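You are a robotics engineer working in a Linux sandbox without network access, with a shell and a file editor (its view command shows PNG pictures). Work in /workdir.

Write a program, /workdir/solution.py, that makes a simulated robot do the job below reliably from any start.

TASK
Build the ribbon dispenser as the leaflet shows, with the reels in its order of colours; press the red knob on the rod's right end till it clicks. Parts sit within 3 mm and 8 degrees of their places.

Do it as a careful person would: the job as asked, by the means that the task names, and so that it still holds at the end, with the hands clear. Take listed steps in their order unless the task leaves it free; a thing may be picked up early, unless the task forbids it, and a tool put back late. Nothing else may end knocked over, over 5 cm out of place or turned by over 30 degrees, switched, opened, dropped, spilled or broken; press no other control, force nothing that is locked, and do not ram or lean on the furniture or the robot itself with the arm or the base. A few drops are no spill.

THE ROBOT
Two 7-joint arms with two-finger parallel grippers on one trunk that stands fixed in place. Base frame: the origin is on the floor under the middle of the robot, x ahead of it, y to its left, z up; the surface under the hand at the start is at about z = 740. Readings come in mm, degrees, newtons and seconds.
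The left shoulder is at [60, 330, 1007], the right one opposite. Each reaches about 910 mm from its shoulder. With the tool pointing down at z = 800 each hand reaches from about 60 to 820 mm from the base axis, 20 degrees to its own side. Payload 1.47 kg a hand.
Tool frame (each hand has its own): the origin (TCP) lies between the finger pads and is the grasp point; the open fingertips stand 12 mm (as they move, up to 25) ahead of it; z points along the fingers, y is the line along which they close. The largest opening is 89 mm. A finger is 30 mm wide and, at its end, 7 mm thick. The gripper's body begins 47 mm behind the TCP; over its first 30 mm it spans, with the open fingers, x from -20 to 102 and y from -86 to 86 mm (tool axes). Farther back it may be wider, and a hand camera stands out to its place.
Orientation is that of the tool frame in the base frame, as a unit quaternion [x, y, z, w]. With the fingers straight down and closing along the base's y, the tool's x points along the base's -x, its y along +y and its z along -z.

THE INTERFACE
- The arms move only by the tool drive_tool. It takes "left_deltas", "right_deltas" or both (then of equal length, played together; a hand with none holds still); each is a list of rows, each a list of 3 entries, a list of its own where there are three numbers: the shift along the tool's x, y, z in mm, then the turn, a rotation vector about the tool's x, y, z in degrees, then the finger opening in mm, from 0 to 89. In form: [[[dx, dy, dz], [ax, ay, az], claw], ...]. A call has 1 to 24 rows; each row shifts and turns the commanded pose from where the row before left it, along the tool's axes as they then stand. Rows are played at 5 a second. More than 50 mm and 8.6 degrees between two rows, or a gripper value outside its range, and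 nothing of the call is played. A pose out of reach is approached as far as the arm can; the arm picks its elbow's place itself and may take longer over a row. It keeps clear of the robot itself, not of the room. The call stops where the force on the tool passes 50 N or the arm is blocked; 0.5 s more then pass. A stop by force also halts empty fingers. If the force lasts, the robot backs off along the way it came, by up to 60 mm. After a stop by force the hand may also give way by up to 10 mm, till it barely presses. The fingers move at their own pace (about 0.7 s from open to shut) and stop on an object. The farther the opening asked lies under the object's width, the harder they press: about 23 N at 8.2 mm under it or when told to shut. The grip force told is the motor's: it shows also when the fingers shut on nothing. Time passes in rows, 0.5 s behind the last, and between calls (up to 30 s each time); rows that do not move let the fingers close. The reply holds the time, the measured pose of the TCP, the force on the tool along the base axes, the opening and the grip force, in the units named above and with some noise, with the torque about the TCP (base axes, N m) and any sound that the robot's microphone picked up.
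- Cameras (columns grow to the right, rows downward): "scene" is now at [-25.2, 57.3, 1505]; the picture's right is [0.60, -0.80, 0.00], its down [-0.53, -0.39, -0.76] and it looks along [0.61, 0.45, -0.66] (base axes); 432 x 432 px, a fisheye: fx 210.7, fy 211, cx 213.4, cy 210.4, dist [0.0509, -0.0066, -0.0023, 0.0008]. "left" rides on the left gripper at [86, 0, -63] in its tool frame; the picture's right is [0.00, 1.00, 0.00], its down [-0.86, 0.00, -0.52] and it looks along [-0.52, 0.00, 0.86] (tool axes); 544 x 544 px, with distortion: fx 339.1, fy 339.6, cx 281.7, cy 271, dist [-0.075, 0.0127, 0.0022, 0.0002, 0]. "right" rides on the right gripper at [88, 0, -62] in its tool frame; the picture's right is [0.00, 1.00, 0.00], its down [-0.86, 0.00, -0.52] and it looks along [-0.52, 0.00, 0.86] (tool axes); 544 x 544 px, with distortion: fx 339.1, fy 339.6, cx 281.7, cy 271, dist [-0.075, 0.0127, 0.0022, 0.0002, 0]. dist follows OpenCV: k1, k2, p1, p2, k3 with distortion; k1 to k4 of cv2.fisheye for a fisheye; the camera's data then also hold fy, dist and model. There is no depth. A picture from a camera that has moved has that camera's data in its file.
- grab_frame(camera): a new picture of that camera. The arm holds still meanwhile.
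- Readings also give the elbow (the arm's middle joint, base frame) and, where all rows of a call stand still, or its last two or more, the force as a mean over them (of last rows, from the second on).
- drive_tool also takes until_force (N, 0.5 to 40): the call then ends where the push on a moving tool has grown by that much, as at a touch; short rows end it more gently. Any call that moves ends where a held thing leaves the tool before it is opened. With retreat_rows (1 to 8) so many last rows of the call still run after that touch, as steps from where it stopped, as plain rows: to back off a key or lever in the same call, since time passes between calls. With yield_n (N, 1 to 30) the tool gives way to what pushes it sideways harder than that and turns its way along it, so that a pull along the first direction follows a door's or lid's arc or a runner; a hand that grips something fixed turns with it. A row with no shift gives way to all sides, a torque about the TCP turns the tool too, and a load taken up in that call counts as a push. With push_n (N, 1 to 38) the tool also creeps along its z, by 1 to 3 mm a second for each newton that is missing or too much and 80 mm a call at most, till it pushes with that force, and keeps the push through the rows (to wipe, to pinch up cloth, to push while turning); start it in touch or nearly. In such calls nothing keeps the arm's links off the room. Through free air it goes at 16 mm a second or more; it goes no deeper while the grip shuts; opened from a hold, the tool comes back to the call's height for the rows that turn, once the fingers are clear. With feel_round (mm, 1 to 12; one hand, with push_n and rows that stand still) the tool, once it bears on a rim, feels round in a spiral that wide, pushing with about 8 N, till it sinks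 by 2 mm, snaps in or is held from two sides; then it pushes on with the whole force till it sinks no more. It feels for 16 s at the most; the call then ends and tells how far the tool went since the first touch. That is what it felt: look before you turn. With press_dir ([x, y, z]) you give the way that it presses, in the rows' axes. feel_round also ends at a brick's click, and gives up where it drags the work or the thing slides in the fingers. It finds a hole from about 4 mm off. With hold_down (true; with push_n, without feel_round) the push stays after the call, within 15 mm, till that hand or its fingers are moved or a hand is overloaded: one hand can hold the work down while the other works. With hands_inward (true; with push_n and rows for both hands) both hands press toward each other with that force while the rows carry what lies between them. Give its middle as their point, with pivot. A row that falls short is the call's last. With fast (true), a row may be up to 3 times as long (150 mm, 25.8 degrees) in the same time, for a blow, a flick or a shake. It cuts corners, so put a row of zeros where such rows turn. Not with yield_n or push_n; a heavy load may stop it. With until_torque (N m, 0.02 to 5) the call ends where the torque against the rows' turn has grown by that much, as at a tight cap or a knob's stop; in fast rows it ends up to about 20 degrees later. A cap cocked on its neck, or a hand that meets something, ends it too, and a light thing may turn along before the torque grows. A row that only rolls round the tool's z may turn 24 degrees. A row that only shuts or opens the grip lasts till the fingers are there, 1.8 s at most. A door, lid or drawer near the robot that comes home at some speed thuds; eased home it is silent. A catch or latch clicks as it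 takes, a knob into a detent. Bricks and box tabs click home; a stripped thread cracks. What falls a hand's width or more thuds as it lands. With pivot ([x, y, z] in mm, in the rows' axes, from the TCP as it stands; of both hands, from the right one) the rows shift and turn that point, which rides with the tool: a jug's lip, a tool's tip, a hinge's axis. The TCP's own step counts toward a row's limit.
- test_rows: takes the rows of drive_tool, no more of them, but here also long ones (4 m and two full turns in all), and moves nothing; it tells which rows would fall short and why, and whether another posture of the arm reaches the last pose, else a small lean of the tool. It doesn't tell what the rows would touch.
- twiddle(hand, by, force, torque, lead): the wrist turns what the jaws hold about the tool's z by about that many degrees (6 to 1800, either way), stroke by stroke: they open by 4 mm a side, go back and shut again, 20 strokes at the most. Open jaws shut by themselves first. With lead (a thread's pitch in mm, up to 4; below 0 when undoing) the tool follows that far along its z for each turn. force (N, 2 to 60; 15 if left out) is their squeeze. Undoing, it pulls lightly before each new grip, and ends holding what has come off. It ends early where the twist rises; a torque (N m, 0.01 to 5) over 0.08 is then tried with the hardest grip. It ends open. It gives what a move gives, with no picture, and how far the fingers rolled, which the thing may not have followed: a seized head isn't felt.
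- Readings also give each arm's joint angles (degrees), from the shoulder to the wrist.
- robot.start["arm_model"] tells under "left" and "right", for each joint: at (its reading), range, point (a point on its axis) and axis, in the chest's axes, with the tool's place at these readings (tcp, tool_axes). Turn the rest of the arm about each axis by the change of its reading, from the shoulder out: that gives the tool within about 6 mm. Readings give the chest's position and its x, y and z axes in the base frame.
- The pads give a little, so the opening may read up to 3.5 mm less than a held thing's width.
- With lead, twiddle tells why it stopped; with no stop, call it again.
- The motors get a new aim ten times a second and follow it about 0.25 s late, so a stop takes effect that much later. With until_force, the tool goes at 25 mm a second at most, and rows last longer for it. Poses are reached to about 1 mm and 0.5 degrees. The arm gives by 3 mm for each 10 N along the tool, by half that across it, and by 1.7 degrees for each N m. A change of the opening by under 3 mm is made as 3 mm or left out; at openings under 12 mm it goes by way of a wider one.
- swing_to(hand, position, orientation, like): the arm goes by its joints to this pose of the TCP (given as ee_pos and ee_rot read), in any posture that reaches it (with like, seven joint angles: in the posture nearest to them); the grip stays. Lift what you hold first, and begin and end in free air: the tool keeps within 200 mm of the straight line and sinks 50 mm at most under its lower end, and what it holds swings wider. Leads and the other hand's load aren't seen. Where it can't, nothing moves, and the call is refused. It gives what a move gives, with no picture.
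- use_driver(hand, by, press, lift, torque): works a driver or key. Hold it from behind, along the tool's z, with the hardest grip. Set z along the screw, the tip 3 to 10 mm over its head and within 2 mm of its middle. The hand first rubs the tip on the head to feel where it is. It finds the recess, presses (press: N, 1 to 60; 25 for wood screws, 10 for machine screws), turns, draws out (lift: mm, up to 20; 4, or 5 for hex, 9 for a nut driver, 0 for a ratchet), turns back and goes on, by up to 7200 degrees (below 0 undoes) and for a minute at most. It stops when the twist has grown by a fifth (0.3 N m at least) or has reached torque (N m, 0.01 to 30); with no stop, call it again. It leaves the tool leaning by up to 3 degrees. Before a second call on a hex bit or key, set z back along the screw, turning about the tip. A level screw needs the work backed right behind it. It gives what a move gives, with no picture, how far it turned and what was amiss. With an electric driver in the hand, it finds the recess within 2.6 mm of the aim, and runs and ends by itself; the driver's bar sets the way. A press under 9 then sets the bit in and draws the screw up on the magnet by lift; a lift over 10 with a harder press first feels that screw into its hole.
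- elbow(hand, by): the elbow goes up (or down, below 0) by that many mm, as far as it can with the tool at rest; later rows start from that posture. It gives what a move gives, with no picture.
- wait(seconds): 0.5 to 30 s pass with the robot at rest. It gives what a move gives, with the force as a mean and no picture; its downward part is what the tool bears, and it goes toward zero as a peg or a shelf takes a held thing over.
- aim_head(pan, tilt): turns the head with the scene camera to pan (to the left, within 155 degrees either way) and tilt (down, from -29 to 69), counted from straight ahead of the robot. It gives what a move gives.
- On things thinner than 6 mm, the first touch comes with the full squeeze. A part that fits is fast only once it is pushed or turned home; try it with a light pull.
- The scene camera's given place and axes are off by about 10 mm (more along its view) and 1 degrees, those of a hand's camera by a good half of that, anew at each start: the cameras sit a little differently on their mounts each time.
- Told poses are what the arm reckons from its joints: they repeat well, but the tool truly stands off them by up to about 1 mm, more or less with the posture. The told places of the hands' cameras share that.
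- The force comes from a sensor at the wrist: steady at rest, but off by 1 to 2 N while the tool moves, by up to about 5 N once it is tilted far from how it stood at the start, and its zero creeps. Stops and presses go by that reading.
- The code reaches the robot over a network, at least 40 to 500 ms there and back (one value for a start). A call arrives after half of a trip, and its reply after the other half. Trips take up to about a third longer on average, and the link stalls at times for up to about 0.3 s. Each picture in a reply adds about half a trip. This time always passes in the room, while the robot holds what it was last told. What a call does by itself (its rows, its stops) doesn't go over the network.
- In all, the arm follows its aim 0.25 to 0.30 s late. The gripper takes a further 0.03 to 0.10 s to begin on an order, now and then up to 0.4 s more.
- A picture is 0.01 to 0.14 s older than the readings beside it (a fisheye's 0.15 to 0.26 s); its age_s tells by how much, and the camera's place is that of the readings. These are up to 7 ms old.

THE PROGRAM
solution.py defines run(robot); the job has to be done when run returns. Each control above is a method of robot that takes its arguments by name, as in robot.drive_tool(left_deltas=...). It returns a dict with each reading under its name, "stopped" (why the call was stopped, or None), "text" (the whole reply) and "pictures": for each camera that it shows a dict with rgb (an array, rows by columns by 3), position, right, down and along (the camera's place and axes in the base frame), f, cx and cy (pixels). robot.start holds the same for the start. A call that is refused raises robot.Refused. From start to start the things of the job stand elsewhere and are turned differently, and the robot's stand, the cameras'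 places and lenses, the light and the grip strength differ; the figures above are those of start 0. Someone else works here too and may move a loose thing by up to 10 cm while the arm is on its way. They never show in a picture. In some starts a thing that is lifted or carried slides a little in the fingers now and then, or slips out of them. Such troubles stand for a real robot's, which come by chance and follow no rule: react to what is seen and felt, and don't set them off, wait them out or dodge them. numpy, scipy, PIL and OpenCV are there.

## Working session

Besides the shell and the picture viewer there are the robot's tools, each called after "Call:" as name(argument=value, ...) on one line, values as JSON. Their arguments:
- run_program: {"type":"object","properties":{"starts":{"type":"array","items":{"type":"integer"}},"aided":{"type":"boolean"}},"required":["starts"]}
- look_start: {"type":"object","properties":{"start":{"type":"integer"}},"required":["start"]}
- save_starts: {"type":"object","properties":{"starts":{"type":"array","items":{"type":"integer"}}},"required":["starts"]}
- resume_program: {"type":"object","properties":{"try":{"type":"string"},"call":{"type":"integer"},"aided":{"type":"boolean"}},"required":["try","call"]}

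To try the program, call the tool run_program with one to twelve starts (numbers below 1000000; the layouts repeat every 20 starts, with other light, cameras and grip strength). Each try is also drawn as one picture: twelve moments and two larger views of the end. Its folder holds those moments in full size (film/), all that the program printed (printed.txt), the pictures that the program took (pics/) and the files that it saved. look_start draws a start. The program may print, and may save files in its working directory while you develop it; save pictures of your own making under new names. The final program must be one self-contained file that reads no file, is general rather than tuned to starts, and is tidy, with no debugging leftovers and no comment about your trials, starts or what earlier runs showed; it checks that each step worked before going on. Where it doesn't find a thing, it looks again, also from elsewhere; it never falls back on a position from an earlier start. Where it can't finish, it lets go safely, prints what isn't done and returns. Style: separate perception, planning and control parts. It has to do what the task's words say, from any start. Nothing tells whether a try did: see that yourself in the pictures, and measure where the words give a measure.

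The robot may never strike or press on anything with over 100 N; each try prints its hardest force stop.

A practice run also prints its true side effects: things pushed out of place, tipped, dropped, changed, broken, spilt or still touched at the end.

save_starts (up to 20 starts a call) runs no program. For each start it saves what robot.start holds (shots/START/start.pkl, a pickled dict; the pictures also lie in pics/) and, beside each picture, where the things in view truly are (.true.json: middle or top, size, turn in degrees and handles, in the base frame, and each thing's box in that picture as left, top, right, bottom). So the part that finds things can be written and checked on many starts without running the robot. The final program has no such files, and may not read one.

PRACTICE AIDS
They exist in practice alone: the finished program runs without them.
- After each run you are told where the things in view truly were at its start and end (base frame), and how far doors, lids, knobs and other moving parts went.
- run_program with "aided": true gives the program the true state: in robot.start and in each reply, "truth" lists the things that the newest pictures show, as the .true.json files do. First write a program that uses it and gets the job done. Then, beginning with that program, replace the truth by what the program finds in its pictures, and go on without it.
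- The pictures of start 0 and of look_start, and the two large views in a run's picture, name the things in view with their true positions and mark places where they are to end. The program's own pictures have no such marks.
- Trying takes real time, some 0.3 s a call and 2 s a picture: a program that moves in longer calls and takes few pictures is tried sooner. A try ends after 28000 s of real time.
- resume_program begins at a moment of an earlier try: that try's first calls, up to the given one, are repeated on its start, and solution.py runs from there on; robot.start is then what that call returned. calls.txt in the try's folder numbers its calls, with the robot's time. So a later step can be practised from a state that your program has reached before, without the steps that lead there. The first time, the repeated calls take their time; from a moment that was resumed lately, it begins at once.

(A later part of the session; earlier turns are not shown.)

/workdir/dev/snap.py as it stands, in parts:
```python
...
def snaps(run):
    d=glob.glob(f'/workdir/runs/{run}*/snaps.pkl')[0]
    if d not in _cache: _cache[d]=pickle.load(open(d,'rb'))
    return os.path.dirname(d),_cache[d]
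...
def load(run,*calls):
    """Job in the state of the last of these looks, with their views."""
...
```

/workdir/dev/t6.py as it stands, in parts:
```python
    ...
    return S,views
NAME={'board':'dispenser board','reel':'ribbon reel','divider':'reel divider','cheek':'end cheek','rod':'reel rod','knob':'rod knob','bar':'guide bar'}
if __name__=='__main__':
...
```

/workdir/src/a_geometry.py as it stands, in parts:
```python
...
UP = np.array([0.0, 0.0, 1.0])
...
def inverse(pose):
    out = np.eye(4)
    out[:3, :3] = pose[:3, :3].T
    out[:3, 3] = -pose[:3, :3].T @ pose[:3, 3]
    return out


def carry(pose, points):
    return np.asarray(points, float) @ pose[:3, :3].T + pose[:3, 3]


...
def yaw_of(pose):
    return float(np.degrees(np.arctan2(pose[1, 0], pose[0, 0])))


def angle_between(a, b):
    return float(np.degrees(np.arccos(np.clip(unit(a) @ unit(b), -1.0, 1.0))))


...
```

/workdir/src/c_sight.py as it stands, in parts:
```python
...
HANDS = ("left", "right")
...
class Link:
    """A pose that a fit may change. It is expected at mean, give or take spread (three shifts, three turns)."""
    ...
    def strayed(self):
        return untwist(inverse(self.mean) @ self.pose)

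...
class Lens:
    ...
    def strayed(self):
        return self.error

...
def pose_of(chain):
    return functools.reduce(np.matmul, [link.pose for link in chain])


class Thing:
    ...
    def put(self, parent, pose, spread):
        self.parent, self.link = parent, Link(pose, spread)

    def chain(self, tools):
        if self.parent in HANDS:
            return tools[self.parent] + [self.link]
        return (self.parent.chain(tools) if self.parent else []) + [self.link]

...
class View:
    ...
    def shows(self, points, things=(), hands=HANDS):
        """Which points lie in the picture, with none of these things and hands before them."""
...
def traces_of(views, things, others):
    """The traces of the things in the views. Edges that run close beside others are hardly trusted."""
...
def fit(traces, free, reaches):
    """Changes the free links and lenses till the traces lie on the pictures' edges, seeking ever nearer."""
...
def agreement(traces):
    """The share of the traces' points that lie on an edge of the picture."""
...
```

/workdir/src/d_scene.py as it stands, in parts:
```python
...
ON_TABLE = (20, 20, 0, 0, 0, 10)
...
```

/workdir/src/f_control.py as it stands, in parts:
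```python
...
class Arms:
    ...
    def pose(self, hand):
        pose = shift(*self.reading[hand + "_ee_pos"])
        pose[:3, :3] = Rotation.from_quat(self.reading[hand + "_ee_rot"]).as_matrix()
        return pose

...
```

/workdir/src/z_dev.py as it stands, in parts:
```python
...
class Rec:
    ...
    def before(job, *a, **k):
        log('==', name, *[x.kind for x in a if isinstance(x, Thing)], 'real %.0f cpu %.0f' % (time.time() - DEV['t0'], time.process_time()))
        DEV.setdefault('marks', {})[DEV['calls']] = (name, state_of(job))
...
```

View /workdir/pics/a.png

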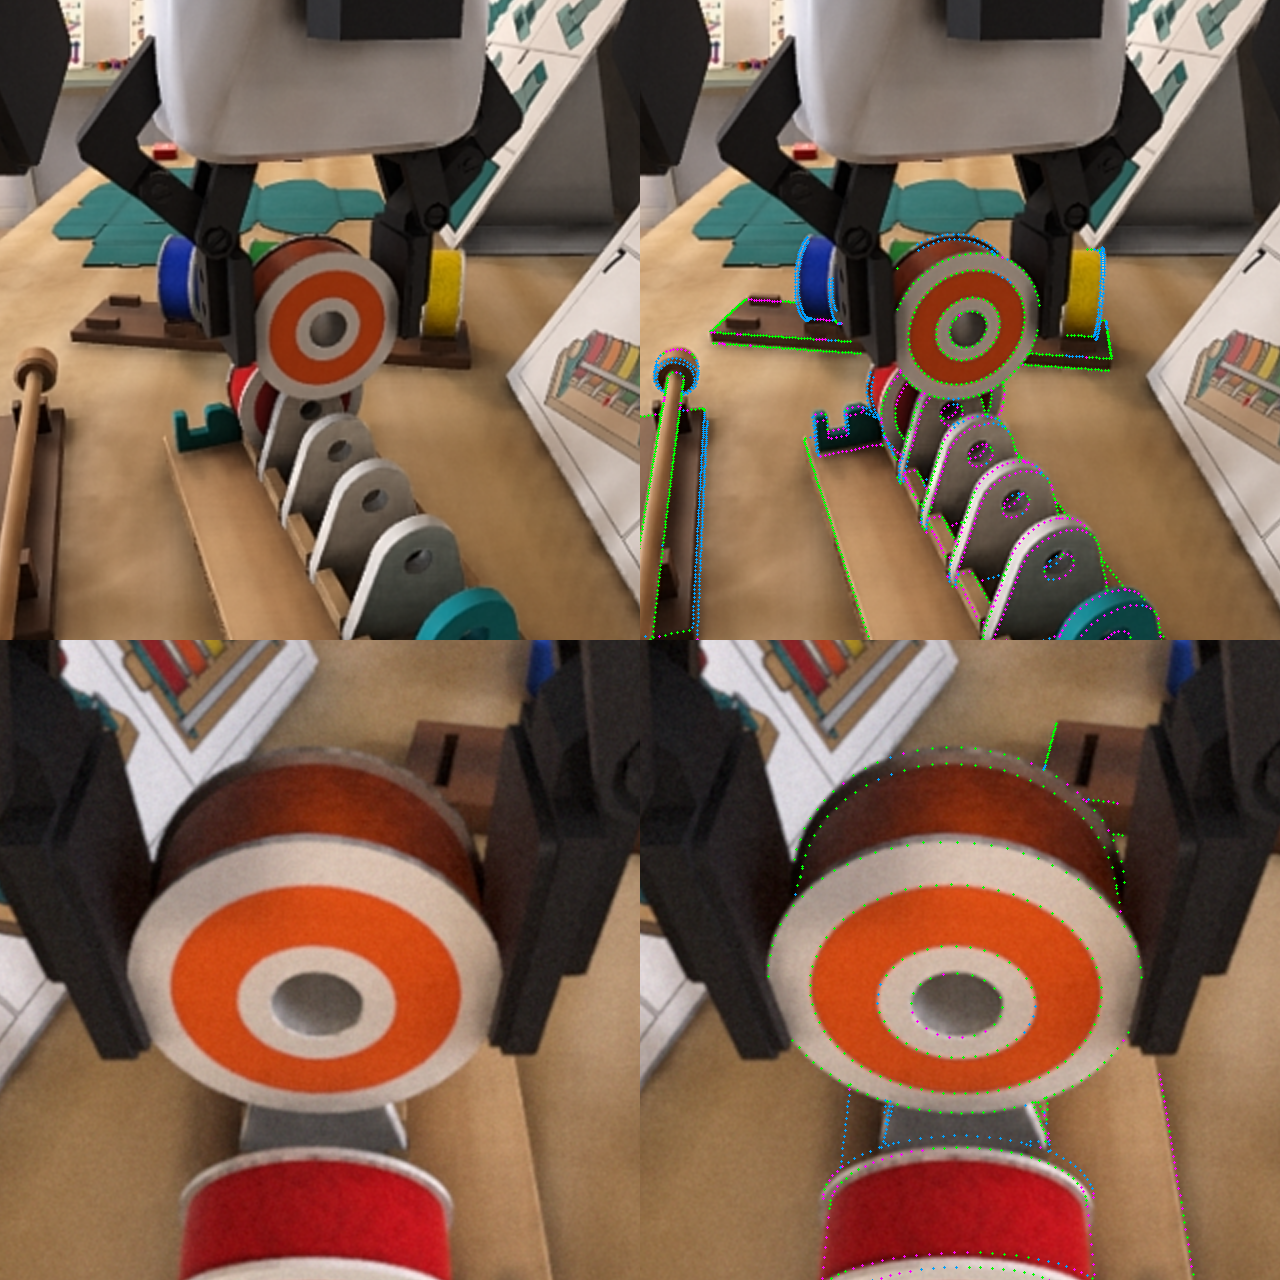

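```bash
cd /workdir && cat > /tmp/x.py <<'E'
exec(open('/workdir/dev/snap.py').read())
for run in sys.argv[1:]:
  d,D=snaps(run); print(run)
  J,V=load(run,D['snaps'][-1]['views'][0]['n'])
  for h in HANDS: print(h,J.scene.mounts[h].strayed(),J.scene.lenses[h].error)
  for s in D['snaps'][12:]:
    for v in s['views'][:1]:
        J,V=load(run,v['n']); S=J.scene; b=J.board; tb=[t for t in J.truth if t['name']=='dispenser board']
        if not tb or V[0].shows(carry(b.pose(),b.shape.core)).mean()<0.6: continue
        cam=pose_of(V[0].chain); pitch=angle_between(cam[:3,2],-UP)
        if pitch<40: continue
        g=[b]+S.load(b); b.put(S.table,b.link.pose,ON_TABLE)
        fit(traces_of(V,g,S.things),[b.link],(6,4,3,2,2)); a1=agreement(traces_of(V,g,S.things)); e1=(b.pose()[:3,3]-tb[0]['centre'])@b.pose()[:3,:3]
        V[0].tools[V[0].hand][1].spread=np.array([3,3,3,.5,.5,.5]); b.link.spread=np.array([20,20,20,3,3,10.])
        fit(traces_of(V,g,S.things),[b.link],(4,3,2,2)); a2=agreement(traces_of(V,g,S.things)); e2=(b.pose()[:3,3]-tb[0]['centre']+[0,0,10])@b.pose()[:3,:3]
        print(v['n'],v['hand'][0],'pitch %.0f yaw %.0f'%(pitch,np.degrees(np.arctan2(cam[1,2],cam[0,2]))-yaw_of(b.pose())),e1[:2],'%.2f'%a1,'| 6dof',e2,b.link.strayed()[3:5],'%.2f'%a2)
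E
export OMP_NUM_THREADS=1; (python3 /tmp/x.py 010_start1 > /tmp/a.txt 2>&1 & python3 /tmp/x.py 010_start3 > /tmp/b.txt 2>&1; wait); awk 'NR<4||NR%2==0' /tmp/a.txt; awk 'NR<4||NR%2==0' /tmp/b.txt
```

```text
010_start1
left [-5.4   2.04 -0.24 -0.09 -0.27  0.71] [ 0.19  0.2   0.52 -0.03]
right [ 7.04 -1.55  4.23 -0.3   0.34  0.2 ] [-0.01  0.11 -1.61  0.03]
43 l pitch 55 yaw 5 [-0.89 -0.34] 0.88 | 6dof [-1.06 -0.37  0.47] [ 0.03 -0.09] 0.89
67 l pitch 55 yaw 5 [-0.35 -0.88] 0.75 | 6dof [-0.86 -0.96  0.17] [-0.32  0.3 ] 0.78
92 l pitch 55 yaw 5 [-0.4 -0.5] 0.85 | 6dof [-0.5  -0.52  0.28] [-0.01  0.01] 0.85
111 l pitch 55 yaw 5 [-0.68 -0.3 ] 0.82 | 6dof [-0.69 -0.3   0.06] [-0.03  0.06] 0.82
130 l pitch 55 yaw 4 [-0.84 -0.63] 0.77 | 6dof [-0.79 -0.61  0.02] [0.03 0.04] 0.77
151 l pitch 55 yaw 4 [-1.06 -0.27] 0.71 | 6dof [-0.94 -0.27 -0.18] [0.06 0.12] 0.71
183 r pitch 55 yaw 160 [ 2.29 -1.67] 0.68 | 6dof [ 2.39 -1.96  0.21] [-0.7  -0.17] 0.69
201 r pitch 63 yaw 160 [ 2.15 -1.52] 0.76 | 6dof [ 2.18 -1.54 -0.09] [-0.1  -0.18] 0.77
215 r pitch 63 yaw 160 [ 3.67 -1.43] 0.68 | 6dof [ 3.12 -1.3  -0.54] [-0.16 -0.07] 0.70
236 r pitch 63 yaw 160 [ 2.16 -1.88] 0.70 | 6dof [ 2.36 -2.04  0.22] [-0.22 -0.09] 0.71
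255 r pitch 63 yaw 161 [ 2.36 -1.67] 0.75 | 6dof [ 2.49 -1.85  0.18] [-0.3  -0.08] 0.74
270 r pitch 63 yaw 160 [ 2.65 -1.93] 0.74 | 6dof [ 2.48 -2.03 -0.36] [-0.44 -0.3 ] 0.77
288 r pitch 63 yaw 160 [ 2.85 -2.17] 0.70 | 6dof [ 2.65 -2.18 -0.12] [-0.14 -0.06] 0.71
308 r pitch 45 yaw 161 [ 2.08 -0.65] 0.74 | 6dof [ 2.17 -1.23  0.21] [-0.72 -0.02] 0.76
312 r pitch 45 yaw 161 [ 2.27 -1.04] 0.78 | 6dof [ 2.25 -1.18  0.01] [-0.26 -0.09] 0.80
316 r pitch 45 yaw 161 [ 2.07 -1.24] 0.81 | 6dof [ 2.43 -1.46  0.39] [-0.25 -0.07] 0.84
320 r pitch 45 yaw 161 [ 2.29 -1.16] 0.72 | 6dof [ 2.71 -1.28  0.16] [-0.12 -0.23] 0.72
335 l pitch 55 yaw -10 [ 0.99 -0.01] 0.51 | 6dof [-0.67  0.31  1.04] [0.32 0.79] 0.57
363 r pitch 46 yaw 42 [ 0.37 -0.16] 0.22 | 6dof [ 0.32 -0.68  0.23] [-0.79  0.1 ] 0.23
010_start3
left [-1.58 -0.61 -2.31  0.02 -0.2  -0.24] [ 0.07 -1.14 -0.2  -0.01]
right [-4.74 -2.38 -0.57 -0.46  0.32 -1.12] [-0.03  0.08 -0.62 -0.03]
64 l pitch 63 yaw 20 [-0.56 -1.97] 0.87 | 6dof [-0.31 -1.83 -0.11] [-0.03 -0.07] 0.87
86 l pitch 62 yaw 20 [-0.28 -0.91] 0.70 | 6dof [-0.92 -1.01  0.46] [0.04 0.16] 0.70
105 l pitch 63 yaw 20 [-0.19 -1.24] 0.77 | 6dof [-0.32 -1.36  0.47] [-0.03 -0.05] 0.79
124 l pitch 63 yaw 20 [-0.15 -1.4 ] 0.71 | 6dof [-0.68 -1.59  0.68] [0.03 0.11] 0.72
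145 l pitch 63 yaw 20 [-0.59 -1.21] 0.70 | 6dof [-0.93 -1.35  0.46] [-0.09  0.05] 0.69
165 l pitch 63 yaw 20 [-0.28 -1.49] 0.65 | 6dof [-1.05 -1.62  0.77] [-0.05  0.06] 0.67
188 r pitch 55 yaw 175 [ 1.22 -1.33] 0.73 | 6dof [ 1.35 -1.16  0.04] [ 0.54 -0.19] 0.76
206 r pitch 55 yaw 175 [ 1.96 -0.75] 0.82 | 6dof [ 1.63 -0.72 -0.35] [ 0.05 -0.01] 0.81
227 r pitch 55 yaw 175 [ 1.17 -0.81] 0.82 | 6dof [ 1.17 -0.79  0.04] [ 0.06 -0.1 ] 0.81
287 r pitch 63 yaw 176 [ 1.5  -1.57] 0.79 | 6dof [ 1.49 -1.66 -0.09] [-0.21 -0.17] 0.80
315 r pitch 55 yaw 176 [ 1.58 -0.94] 0.74 | 6dof [ 1.55 -0.93  0.21] [0.03 0.02] 0.74
338 r pitch 61 yaw 101 [ 0.15 -1.12] 0.63 | 6dof [ 0.73 -1.74  0.05] [-1.49 -0.4 ] 0.66
```

```bash
cd /workdir && cat > /tmp/y.py <<'E'
exec(open('/workdir/dev/snap.py').read())
# joint fit of mounts with survey views + low views, without the fingers: where does the camera want to be?
NAME={'board':'dispenser board','reel':'ribbon reel','divider':'reel divider','cheek':'end cheek','rod':'reel rod','knob':'rod knob','bar':'guide bar'}
for run in sys.argv[1:]:
    d,D=snaps(run); J0,_=load(run,D['snaps'][-1]['views'][0]['n']); S0=J0.scene
    traces=[]; free=[]; before={h:S0.mounts[h].pose.copy() for h in HANDS}; z0=S0.height
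    board=None
    for s in D['snaps'][10:]:
        ns=[v['n'] for v in s['views']]
        J,V=load(run,*ns); S=J.scene; b=J.board
        tb=[t for t in J.truth if t['name']=='dispenser board']
        if not tb or b.parent in HANDS or s['call']<55 or s['call']>322: continue
        for v in V:
            if v.shows(carry(b.pose(),b.shape.core)).mean()<0.5: continue
            v.chain[-1]=S0.mounts[v.hand]; v.lens=S0.lenses[v.hand]
            if board is None: board=Link(b.link.pose,ON_TABLE)
            b.link=board; b.parent=S0.table; g=[b]+S.load(b)
            for t in S.load(b): t.link.pose=t.link.mean
            traces+=traces_of([v],g,S.things); free+=[v.tools[v.hand][1]]
    for m in S0.mounts.values(): m.mean=m.pose; m.spread=np.array([2,2,2,.3,.3,.3])
    fit(traces,free+[board,S0.table.link,*S0.mounts.values()],(5,4,3,3,2,2))
    print(run,len(free),'table %.2f -> %.2f'%(z0,S0.height),board.pose[:2,3],tb[0]['centre'],'agree %.2f'%agreement(traces))
    for h in HANDS: print(h,S0.mounts[h].strayed(),'fingertip moves',carry(inverse(before[h]),[0,0,10])-carry(inverse(S0.mounts[h].pose),[0,0,10]))
    print('slack sd',np.std([l.strayed() for l in free],axis=0))
E
export OMP_NUM_THREADS=1; (python3 /tmp/y.py 010_start1 010_start0 > /tmp/a.txt 2>&1 & python3 /tmp/y.py 010_start3 > /tmp/b.txt 2>&1; wait); cat /tmp/a.txt /tmp/b.txt; sed -i '/MARGIN/d' dev/t6.py;  (python3 dev/t6.py 0 1 2 3 4 > /tmp/a.txt 2>&1 & python3 dev/t6.py 5 6 7 8 9 > /tmp/b.txt 2>&1; wait); cat /tmp/a.txt /tmp/b.txt | cut -c1-120
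```

```text
010_start1 49 table 740.13 -> 738.54 [543.37  64.35] [543.0, 65.0, 750.0] agree 0.74
left [-0.4  -1.08  2.15 -0.08  0.17 -0.04] fingertip moves [-0.06 -0.93  2.08]
right [ 0.12 -1.43  1.66 -0.24 -0.14 -0.25] fingertip moves [ 0.04 -0.98  1.48]
slack sd [0.35 0.23 0.16 0.05 0.05 0.05]
010_start0 36 table 740.79 -> 740.86 [456.89 168.68] [457.0, 168.0, 750.0] agree 0.76
left [-0.46 -0.63 -0.27 -0.1   0.04 -0.1 ] fingertip moves [-0.34 -0.47 -0.33]
right [-0.6  -0.92  0.84 -0.23  0.2  -0.03] fingertip moves [-0.18 -0.45  0.71]
slack sd [0.24 0.27 0.22 0.04 0.05 0.06]
010_start3 35 table 740.22 -> 740.16 [501.81 119.74] [503.0, 120.0, 750.0] agree 0.77
left [-0.09 -0.14  0.89 -0.06 -0.03  0.04] fingertip moves [-0.16 -0.03  0.86]
right [ 0.45 -0.02  0.43 -0.14 -0.09  0.02] fingertip moves [0.28 0.24 0.35]
slack sd [0.17 0.23 0.21 0.04 0.03 0.04]
0 True t 8 5 1 tab 740.82 mean [ 0.11  0.13 -0.9 ] max [0.71 0.88 1.32] yaw 0.5 min reel 0.67 knob 0.69 [358, 19, 47, 12
1 True t 8 6 1 tab 740.28 mean [ 0.48  0.6  -0.34] max [1.12 1.44 0.78] yaw -0.1 min knob 0.70 fingers 0.70 [358, 20, 47
2 True t 8 5 1 tab 740.74 mean [ 0.47  0.2  -0.82] max [1.69 0.77 1.24] yaw -0.4 min reel 0.51 reel 0.53 [359, 22, 46, 1
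3 True t 9 6 1 tab 740.15 mean [ 0.9   0.21 -0.21] max [1.48 1.   0.65] yaw -0.1 min bar 0.56 knob 0.66 [359, 19, 45, 12
4 True t 8 5 1 tab 741.12 mean [ 0.33  0.5  -1.17] max [0.91 0.94 1.62] yaw 0.2 min reel 0.53 cheek 0.69 [358, 18, 47, 1
5 True t 9 6 1 tab 740.72 mean [ 0.49  0.67 -0.68] max [1.24 1.76 1.22] yaw 0.3 min reel 0.48 bar 0.53 [359, 19, 45, 126
6 True t 9 6 1 tab 740.82 mean [ 0.19  0.25 -0.93] max [0.74 2.17 1.62] yaw 0.0 min rod 0.60 knob 0.64 [0, 20, 44, 126, 
7 True t 8 5 1 tab 740.49 mean [ 0.5   0.01 -0.6 ] max [1.25 0.56 0.99] yaw -0.4 min bar 0.58 knob 0.58 [358, 20, 47, 12
8 True t 9 6 1 tab 741.11 mean [ 0.64  0.26 -1.16] max [1.15 3.49 1.61] yaw -0.3 min knob 0.61 bar 0.61 [0, 19, 45, 125,
9 True t 8 5 1 tab 740.97 mean [ 0.33 -0.28 -1.02] max [1.09 0.64 1.47] yaw 0.2 min knob 0.58 bar 0.66 [358, 19, 47, 128
```

```bash
cd /workdir && wc -l src/*.py dev/*.py && cat src/a_geometry.py src/b_models.py
```

```text
    89 src/a_geometry.py
   263 src/b_models.py
   291 src/c_sight.py
   350 src/d_scene.py
   299 src/e_planning.py
    84 src/f_control.py
   310 src/g_job.py
    92 src/z_dev.py
    61 dev/ba.py
    51 dev/base.py
    14 dev/build.py
    34 dev/cam.py
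    53 dev/ctl0.py
    28 dev/fit0.py
    32 dev/fit1.py
    22 dev/fit2.py
    37 dev/fit3.py
   209 dev/fitcore.py
    23 dev/lib.py
    15 dev/mont.py
    35 dev/snap.py
    14 dev/t1.py
    36 dev/t2.py
    16 dev/t3.py
    18 dev/t4.py
    11 dev/t5.py
    23 dev/t6.py
    18 dev/t7.py
  2528 total
"""Builds the ribbon dispenser with two arms.

Parts: geometry, models, perception, planning, control, and the job itself.
Lengths are in mm, angles in degrees, poses are 4 x 4 matrices in the base frame.
"""
import copy
import functools
import itertools

import cv2
import numpy as np
from scipy.spatial import cKDTree
from scipy.spatial.transform import Rotation

# ---------------------------------------------------------------------------
# Geometry
# ---------------------------------------------------------------------------

UP = np.array([0.0, 0.0, 1.0])


def shift(x=0.0, y=0.0, z=0.0):
    pose = np.eye(4)
    pose[:3, 3] = x, y, z
    return pose


def turn(x=0.0, y=0.0, z=0.0):
    """The turn by a rotation vector."""
    pose = np.eye(4)
    pose[:3, :3] = Rotation.from_rotvec([x, y, z], degrees=True).as_matrix()
    return pose


def twist(six):
    return shift(*six[:3]) @ turn(*six[3:6])


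def untwist(pose):
    return np.r_[pose[:3, 3], Rotation.from_matrix(pose[:3, :3]).as_rotvec(degrees=True)]


def frame(origin, x, z):
    """The pose with this z axis and an x axis as near to the given one as can be."""
    z = unit(z)
    y = unit(np.cross(z, x))
    pose = shift(*origin)
    pose[:3, :3] = np.column_stack([np.cross(y, z), y, z])
    return pose


def inverse(pose):
    out = np.eye(4)
    out[:3, :3] = pose[:3, :3].T
    out[:3, 3] = -pose[:3, :3].T @ pose[:3, 3]
    return out


def carry(pose, points):
    return np.asarray(points, float) @ pose[:3, :3].T + pose[:3, 3]


def unit(vector):
    vector = np.asarray(vector, float)
    return vector / np.maximum(np.linalg.norm(vector, axis=-1, keepdims=True), 1e-12)


def wrap(angle):
    return (angle + 180.0) % 360.0 - 180.0


def yaw_of(pose):
    return float(np.degrees(np.arctan2(pose[1, 0], pose[0, 0])))


def angle_between(a, b):
    return float(np.degrees(np.arccos(np.clip(unit(a) @ unit(b), -1.0, 1.0))))


def apart(a, b):
    """Distance and angle between two poses."""
    six = untwist(inverse(a) @ b)
    return float(np.linalg.norm(six[:3])), float(np.linalg.norm(six[3:]))


def blend(a, b, share):
    """The pose that lies this share of the way from a to b."""
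    return a @ twist(share * untwist(inverse(a) @ b))



# ---------------------------------------------------------------------------
# Models: the shapes of the things, and of the hand
# ---------------------------------------------------------------------------

PITCH = 31.0          # from slot to slot on the board
SLOT_Y = 11.0         # the slots lie this far behind the board's middle
SLOT_FLOOR = 4.0
BOARD_TOP = 14.0
RIB_TOP = 21.0
AXLE_Z = 44.0         # the rod's height over the table
CHEEK_FACE = 80.5     # the cheeks' outer faces, from the board's middle
BAR_Y, BAR_Z = -31.0, 27.0
ROD_HALF = 96.5
ROD_NECK = -80.5      # where the rod's head meets its shaft
KNOB_HALF = 9.5
FINGER_HALF = 16.0    # half a finger's width


class Box:
    """A box between two corners, given in the frame pose."""

    def __init__(self, low, high, pose=np.eye(4)):
        self.low, self.high = np.minimum(low, high).astype(float), np.maximum(low, high).astype(float)
        self.pose = pose

    def at(self, pose, margin=0.0):
        return Box(self.low - margin, self.high + margin, pose @ self.pose)

    def gap(self, points):
        """How far the points are outside; below zero, inside."""
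        local = carry(inverse(self.pose), points)
        over = np.maximum(self.low - local, local - self.high)
        return np.linalg.norm(np.maximum(over, 0.0), axis=-1) + np.minimum(over.max(axis=-1), 0.0)

    def crossing(self, points, eye):
        """Where the lines from the points to the eye enter and leave the box, and their ways."""
        back = inverse(self.pose)
        points = carry(back, points)
        way = carry(back, eye) - points
        length = np.linalg.norm(way, axis=1)
        way = way / length[:, None] + 1e-9
        a, b = (self.low - points) / way, (self.high - points) / way
        enter = np.maximum(np.minimum(a, b).max(axis=1), 0.6)
        return enter, np.minimum(np.maximum(a, b).min(axis=1), length), way

    def hides(self, points, eye):
        enter, leave, _ = self.crossing(points, eye)
        return leave > enter

    def lattice(self, spacing):
        axes = [np.linspace(a, b, int(np.ceil((b - a) / spacing)) + 1) for a, b in zip(self.low, self.high)]
        return np.stack(np.meshgrid(*axes), axis=-1).reshape(-1, 3)

    def centreline(self):
        return carry(self.pose, np.linspace(0, 1, 25)[:, None] * [0, 0, self.high[2]])

    def skin(self, spacing):
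        points = self.lattice(spacing)
        outside = (np.isclose(points, self.low) | np.isclose(points, self.high)).any(axis=1)
        return carry(self.pose, points[outside])


class Shape:
    """A rigid shape: its creases, its solid, boxes that enclose it, and its flanks if it is round about x."""

    def __init__(self, creases, solid, boxes, flanks=()):
        self.solid, self.boxes, self.flanks = solid, boxes, flanks
        self.hull = Box(np.min([box.low for box in boxes], axis=0), np.max([box.high for box in boxes], axis=0))
        self.middle = (self.hull.low + self.hull.high) / 2
        samples = [self.sample(crease) for crease in creases]
        self.points, self.tangents = (np.vstack(column) for column in zip(*samples))
        lattice = self.hull.lattice(2.0)
        steps = np.vstack([np.eye(3), -np.eye(3)]) * 1.5
        deep = np.all([solid(*(lattice + step).T) & (self.hull.gap(lattice + step) < 0) for step in steps], axis=0)
        self.core = np.random.default_rng(0).permutation(lattice[deep])[:300]
        self.skin = np.vstack([box.skin(6.0) for box in boxes])

    @staticmethod
    def sample(line, spacing=2.0):
        line = np.asarray(line, float)
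        legs = np.diff(line, axis=0)
        run = np.r_[0.0, np.cumsum(np.linalg.norm(legs, axis=1))]
        count = max(1, int(run[-1] / spacing))
        at = (np.arange(count) + 0.5) / count * run[-1]
        leg = np.searchsorted(run, at) - 1
        return line[leg] + unit(legs[leg]) * (at - run[leg])[:, None], unit(legs[leg])

    def edges(self, eye):
        """Points on the creases and on the outline seen from the eye, with their tangents."""
        samples = [(self.points, self.tangents)]
        distance, side = np.hypot(eye[1], eye[2]), np.arctan2(eye[2], eye[1])
        for (x0, r0), (x1, r1) in self.flanks:
            share = (r0 + (r1 - r0) / (x1 - x0) * (eye[0] - x0)) / max(distance, 1e-6)
            if abs(share) < 1:
                for angle in side + np.arccos(share) * np.array([-1, 1]):
                    c, s = np.cos(angle), np.sin(angle)
                    samples.append(self.sample([(x0, r0 * c, r0 * s), (x1, r1 * c, r1 * s)]))
        return tuple(np.vstack(column) for column in zip(*samples))

    def hides(self, points, eye):
        enter, leave, way = self.hull.crossing(points, eye)
        hidden = leave > enter
        depth = enter[hidden, None] + (leave - enter)[hidden, None] * np.linspace(0.03, 0.99, 28) ** 1.4
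        probes = points[hidden, None] + way[hidden, None] * depth[..., None]
        hidden[hidden] = self.solid(*np.moveaxis(probes, -1, 0)).any(axis=1)
        return hidden


def rectangle(x0, x1, y0, y1, z):
    corners = [(x0, y0, z), (x1, y0, z), (x1, y1, z), (x0, y1, z)]
    return [[corners[i - 1], corners[i]] for i in range(4)]


def circle(x, radius, z=0.0):
    angle = np.linspace(0, 2 * np.pi, 73)
    return np.column_stack([np.full(73, x), radius * np.cos(angle), z + radius * np.sin(angle)])


def board_shape():
    """x runs from left to right, y to the back, z up from the table."""
    creases = rectangle(-92, 92, -45, 45, BOARD_TOP)
    for x in PITCH * (np.arange(6) - 2.5):
        creases += rectangle(x - 3.5, x + 3.5, SLOT_Y - 22.5, SLOT_Y + 22.5, BOARD_TOP)
    for x, side in itertools.product(PITCH * (np.arange(5) - 2), (-1, 1)):
        creases += rectangle(x - 11, x + 11, SLOT_Y + 16 * side, SLOT_Y + 22 * side, RIB_TOP)

    def solid(x, y, z):
        u, v = np.abs(x - PITCH * np.clip(np.round(x / PITCH), -2, 2)), np.abs(y - SLOT_Y)
        slot = (np.abs(u - PITCH / 2) < 3.6) & (v < 22.6)
        rib = (u < 10.9) & (v > 16.1) & (v < 21.9) & (z < RIB_TOP - 0.1)
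        return (z < BOARD_TOP - 0.1) & (np.abs(x) < 91.9) & (np.abs(y) < 44.9) & ~slot | rib

    return Shape(creases, solid, [Box([-92, -45, 0], [92, 45, BOARD_TOP]),
                                  Box([-73, SLOT_Y - 22, BOARD_TOP], [73, SLOT_Y + 22, RIB_TOP])])


def holder_shape(x, y, top, posts):
    def solid(a, b, c):
        return (np.abs(a) < x - 0.1) & (np.abs(b) < y - 0.1) & (c < top - 0.1)

    return Shape(rectangle(-x, x, -y, y, top) + rectangle(-x, x, -y, y, 0.0), solid,
                 [Box([-x, -y, 0], [x, y, top])] + posts)


def plate_shape(arm):
    """A divider, or with its arm toward -y a cheek. x runs through it, z up from the middle of its foot."""
    first = np.arctan2(-26, 22) + np.arccos(14 / np.hypot(26, 22))
    angle = np.linspace(first, np.pi - first, 25)
    arc = np.column_stack([14 * np.cos(angle), 40 + 14 * np.sin(angle)])
    rest = [(-22, 14), (-22, 0)]
    boxes = [Box([-3, -22, 0], [3, 22, 24]), Box([-3, -19, 24], [3, 19, 36]), Box([-3, -15, 36], [3, 15, 54])]
    if arm:
        rest = [(-19.8, 21.7), (-29.5, 29.3), (-37.4, 29.3), (-37.4, 19), (-46.6, 19), (-46.6, 29.3),
                (-52, 29.3), (-52, 10.6), (-22, 10.6), (-22, 0)]
        boxes.append(Box([-3, -52, 10.6], [3, -19, 29.3]))
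    corners = [arc[-1], *rest, (22, 0), (22, 14), arc[0]]
    creases = [[(-2.9, *corner), (2.9, *corner)] for corner in rest[1:] + [(22, 0)]]
    for x in (-2.9, 2.9):
        creases += [[(x, *a), (x, *b)] for a, b in zip(corners, corners[1:])]
        creases += [np.column_stack([np.full(len(arc), x), arc]), circle(x, 5, 40)]
    face = np.zeros((560, 760), np.uint8)
    cv2.fillPoly(face, [np.round((np.vstack([arc, corners[1:-1]]) + [53, 1]) * 10).astype(np.int32)], 1)
    cv2.circle(face, (530, 410), 50, 0, -1)
    face = cv2.erode(face, np.ones((5, 5))) > 0

    def solid(x, y, z):
        row, column = np.clip(z * 10 + 10.5, 0, 559).astype(int), np.clip(y * 10 + 530.5, 0, 759).astype(int)
        return face[row, column] & (np.abs(x) < 2.8)

    return Shape(creases, solid, boxes)


def round_shape(profile, rings, flanks, boxes, bore=0.0):
    """A shape that is round about x; profile and rings are pairs of x and radius."""
    xs, radii = np.array(profile, float).T

    def solid(x, y, z):
        radius = np.hypot(y, z)
        return (radius < np.interp(x, xs, radii) - 0.12) & (radius >= bore) & (x > xs[0] + 0.1) & (x < xs[-1] - 0.1)

    return Shape([circle(*ring) for ring in rings], solid, [Box([a, -r, -r], [b, r, r]) for a, b, r in boxes], flanks)


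def reel_shape():
    profile = [(-11, 28), (-9.5, 28), (-9.49, 26.5), (9.49, 26.5), (9.5, 28), (11, 28)]
    rings = [(x, r) for x in (-11, 11) for r in (28, 22, 12, 7)] + profile[2:4]
    shape = round_shape(profile, rings, [profile[2:4]], [(-11, 11, 28)], bore=7.1)
    shape.boxes = [Box([-11, -y, -z], [11, y, z]) for y, z in ((28, 10), (26, 20), (20, 26), (10, 28))]
    shape.skin = np.vstack([circle(x, 28)[::3] for x in (-11, 0, 11)])
    return shape


def rod_shape():
    """The head lies toward -x."""
    profile = [(-96.5, 8), (-93.5, 11), (-82, 11), (ROD_NECK, 9.5), (ROD_NECK + 0.01, 4), (94, 4), (ROD_HALF, 2)]
    return round_shape(profile, profile, [profile[i:i + 2] for i in (0, 1, 4, 5)],
                       [(-ROD_HALF, ROD_NECK, 11), (ROD_NECK, ROD_HALF, 4)])


def knob_shape():
    """The bore opens toward -x."""
    profile = [(-KNOB_HALF, 9), (-7.5, 11), (6.5, 11), (KNOB_HALF, 8)]
    return round_shape(profile, profile + [(-KNOB_HALF, 5.2)], [profile[1:3], profile[2:4]],
                       [(-KNOB_HALF, KNOB_HALF, 11)])


def bar_shape():
    profile = [(-86.5, 6.5), (-83.5, 6.5), (-83.49, 3.8), (83.49, 3.8), (83.5, 6.5), (86.5, 6.5)]
    return round_shape(profile, profile[:2] + profile[4:], [profile[i:i + 2] for i in (0, 2, 4)],
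                       [(-86.5, -83.5, 6.5), (-83.5, 83.5, 4), (83.5, 86.5, 6.5)])


def fingers_shape():
    """The dark outline that the open fingers show to their own camera, in the tool frame."""
    creases, boxes = [], []
    for side in (-1, 1):
        inner, outer = 45.2 * side, 52.1 * side
        creases += [[(-16, inner, 6.8), (-16, inner, -22.8)], [(-12, inner, 10.8), (12, inner, 10.8)],
                    [(16, outer, 7.2), (16, outer, -4.8)], [(14, 47.2 * side, 11.4), (14, 50.7 * side, 11.4)]]
        boxes.append(Box([-16, inner, -30], [16, outer, 11.4]))
    return Shape(creases, lambda x, y, z: np.zeros(np.shape(x), bool), boxes)


SHAPES = {
    "board": board_shape(),
    "reel holder": holder_shape(128, 28, 8, [Box([-122, -24, 8], [122, 24, 15])]),
    "plate holder": holder_shape(112, 32, 14, []),
    "rod holder": holder_shape(75, 45, 8, [Box([x, y, 8], [x + 12, y + 18, 25]) for x in (-63, 51) for y in (-41, 23)]),
    "cheek": plate_shape(arm=True),
    "divider": plate_shape(arm=False),
    "reel": reel_shape(),
    "rod": rod_shape(),
    "knob": knob_shape(),
    "bar": bar_shape(),
    "fingers": fingers_shape(),
}

# The seats of each holder: the kinds of part that a seat may hold, and the seat's place.
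SEATS = {
    "reel holder": [(("reel",), shift(54.0 * (i - 2), 0, 38)) for i in range(5)],
    "plate holder": [(("divider", "cheek"), shift(37.6 * (i - 2.5), 0, 4)) for i in range(6)],
    "rod holder": [(("rod",), shift(-2, 32, 24)), (("knob",), shift(0, 0, 19)), (("bar",), shift(0, -32, 24))],
}


def fingertip(opening):
    """How far the fingertips stand ahead of the TCP."""
    return np.sqrt(55.0 ** 2 - (opening / 2 - 8.9) ** 2) - 30.9


def hand_boxes(opening):
    """Boxes that enclose a hand, in its tool frame: first the fingers, last the camera and the wrist."""
    tip, half = fingertip(opening), opening / 2
    boxes = []
    for y0, y1, z0, z1, x in ((half, half + 7.5, tip - 10, tip, FINGER_HALF),
                              (half, half + 12.5, tip - 42, tip - 10, FINGER_HALF),
                              (half - 6, half + 20, tip - 58, tip - 38, 18),
                              (0, max(50, half + 40), -80, tip - 54, 18)):
        boxes += [Box([-x, y0 * side, z0], [x, y1 * side, z1]) for side in (-1, 1)]
    return boxes + [Box([-38, -52, -165], [38, 52, -47]), Box([-66, -21, -136], [-38, 21, -84]),
                    Box([38, -26, -110], [106, 26, -47]), Box([-52, -52, -300], [52, 52, -165])]
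```

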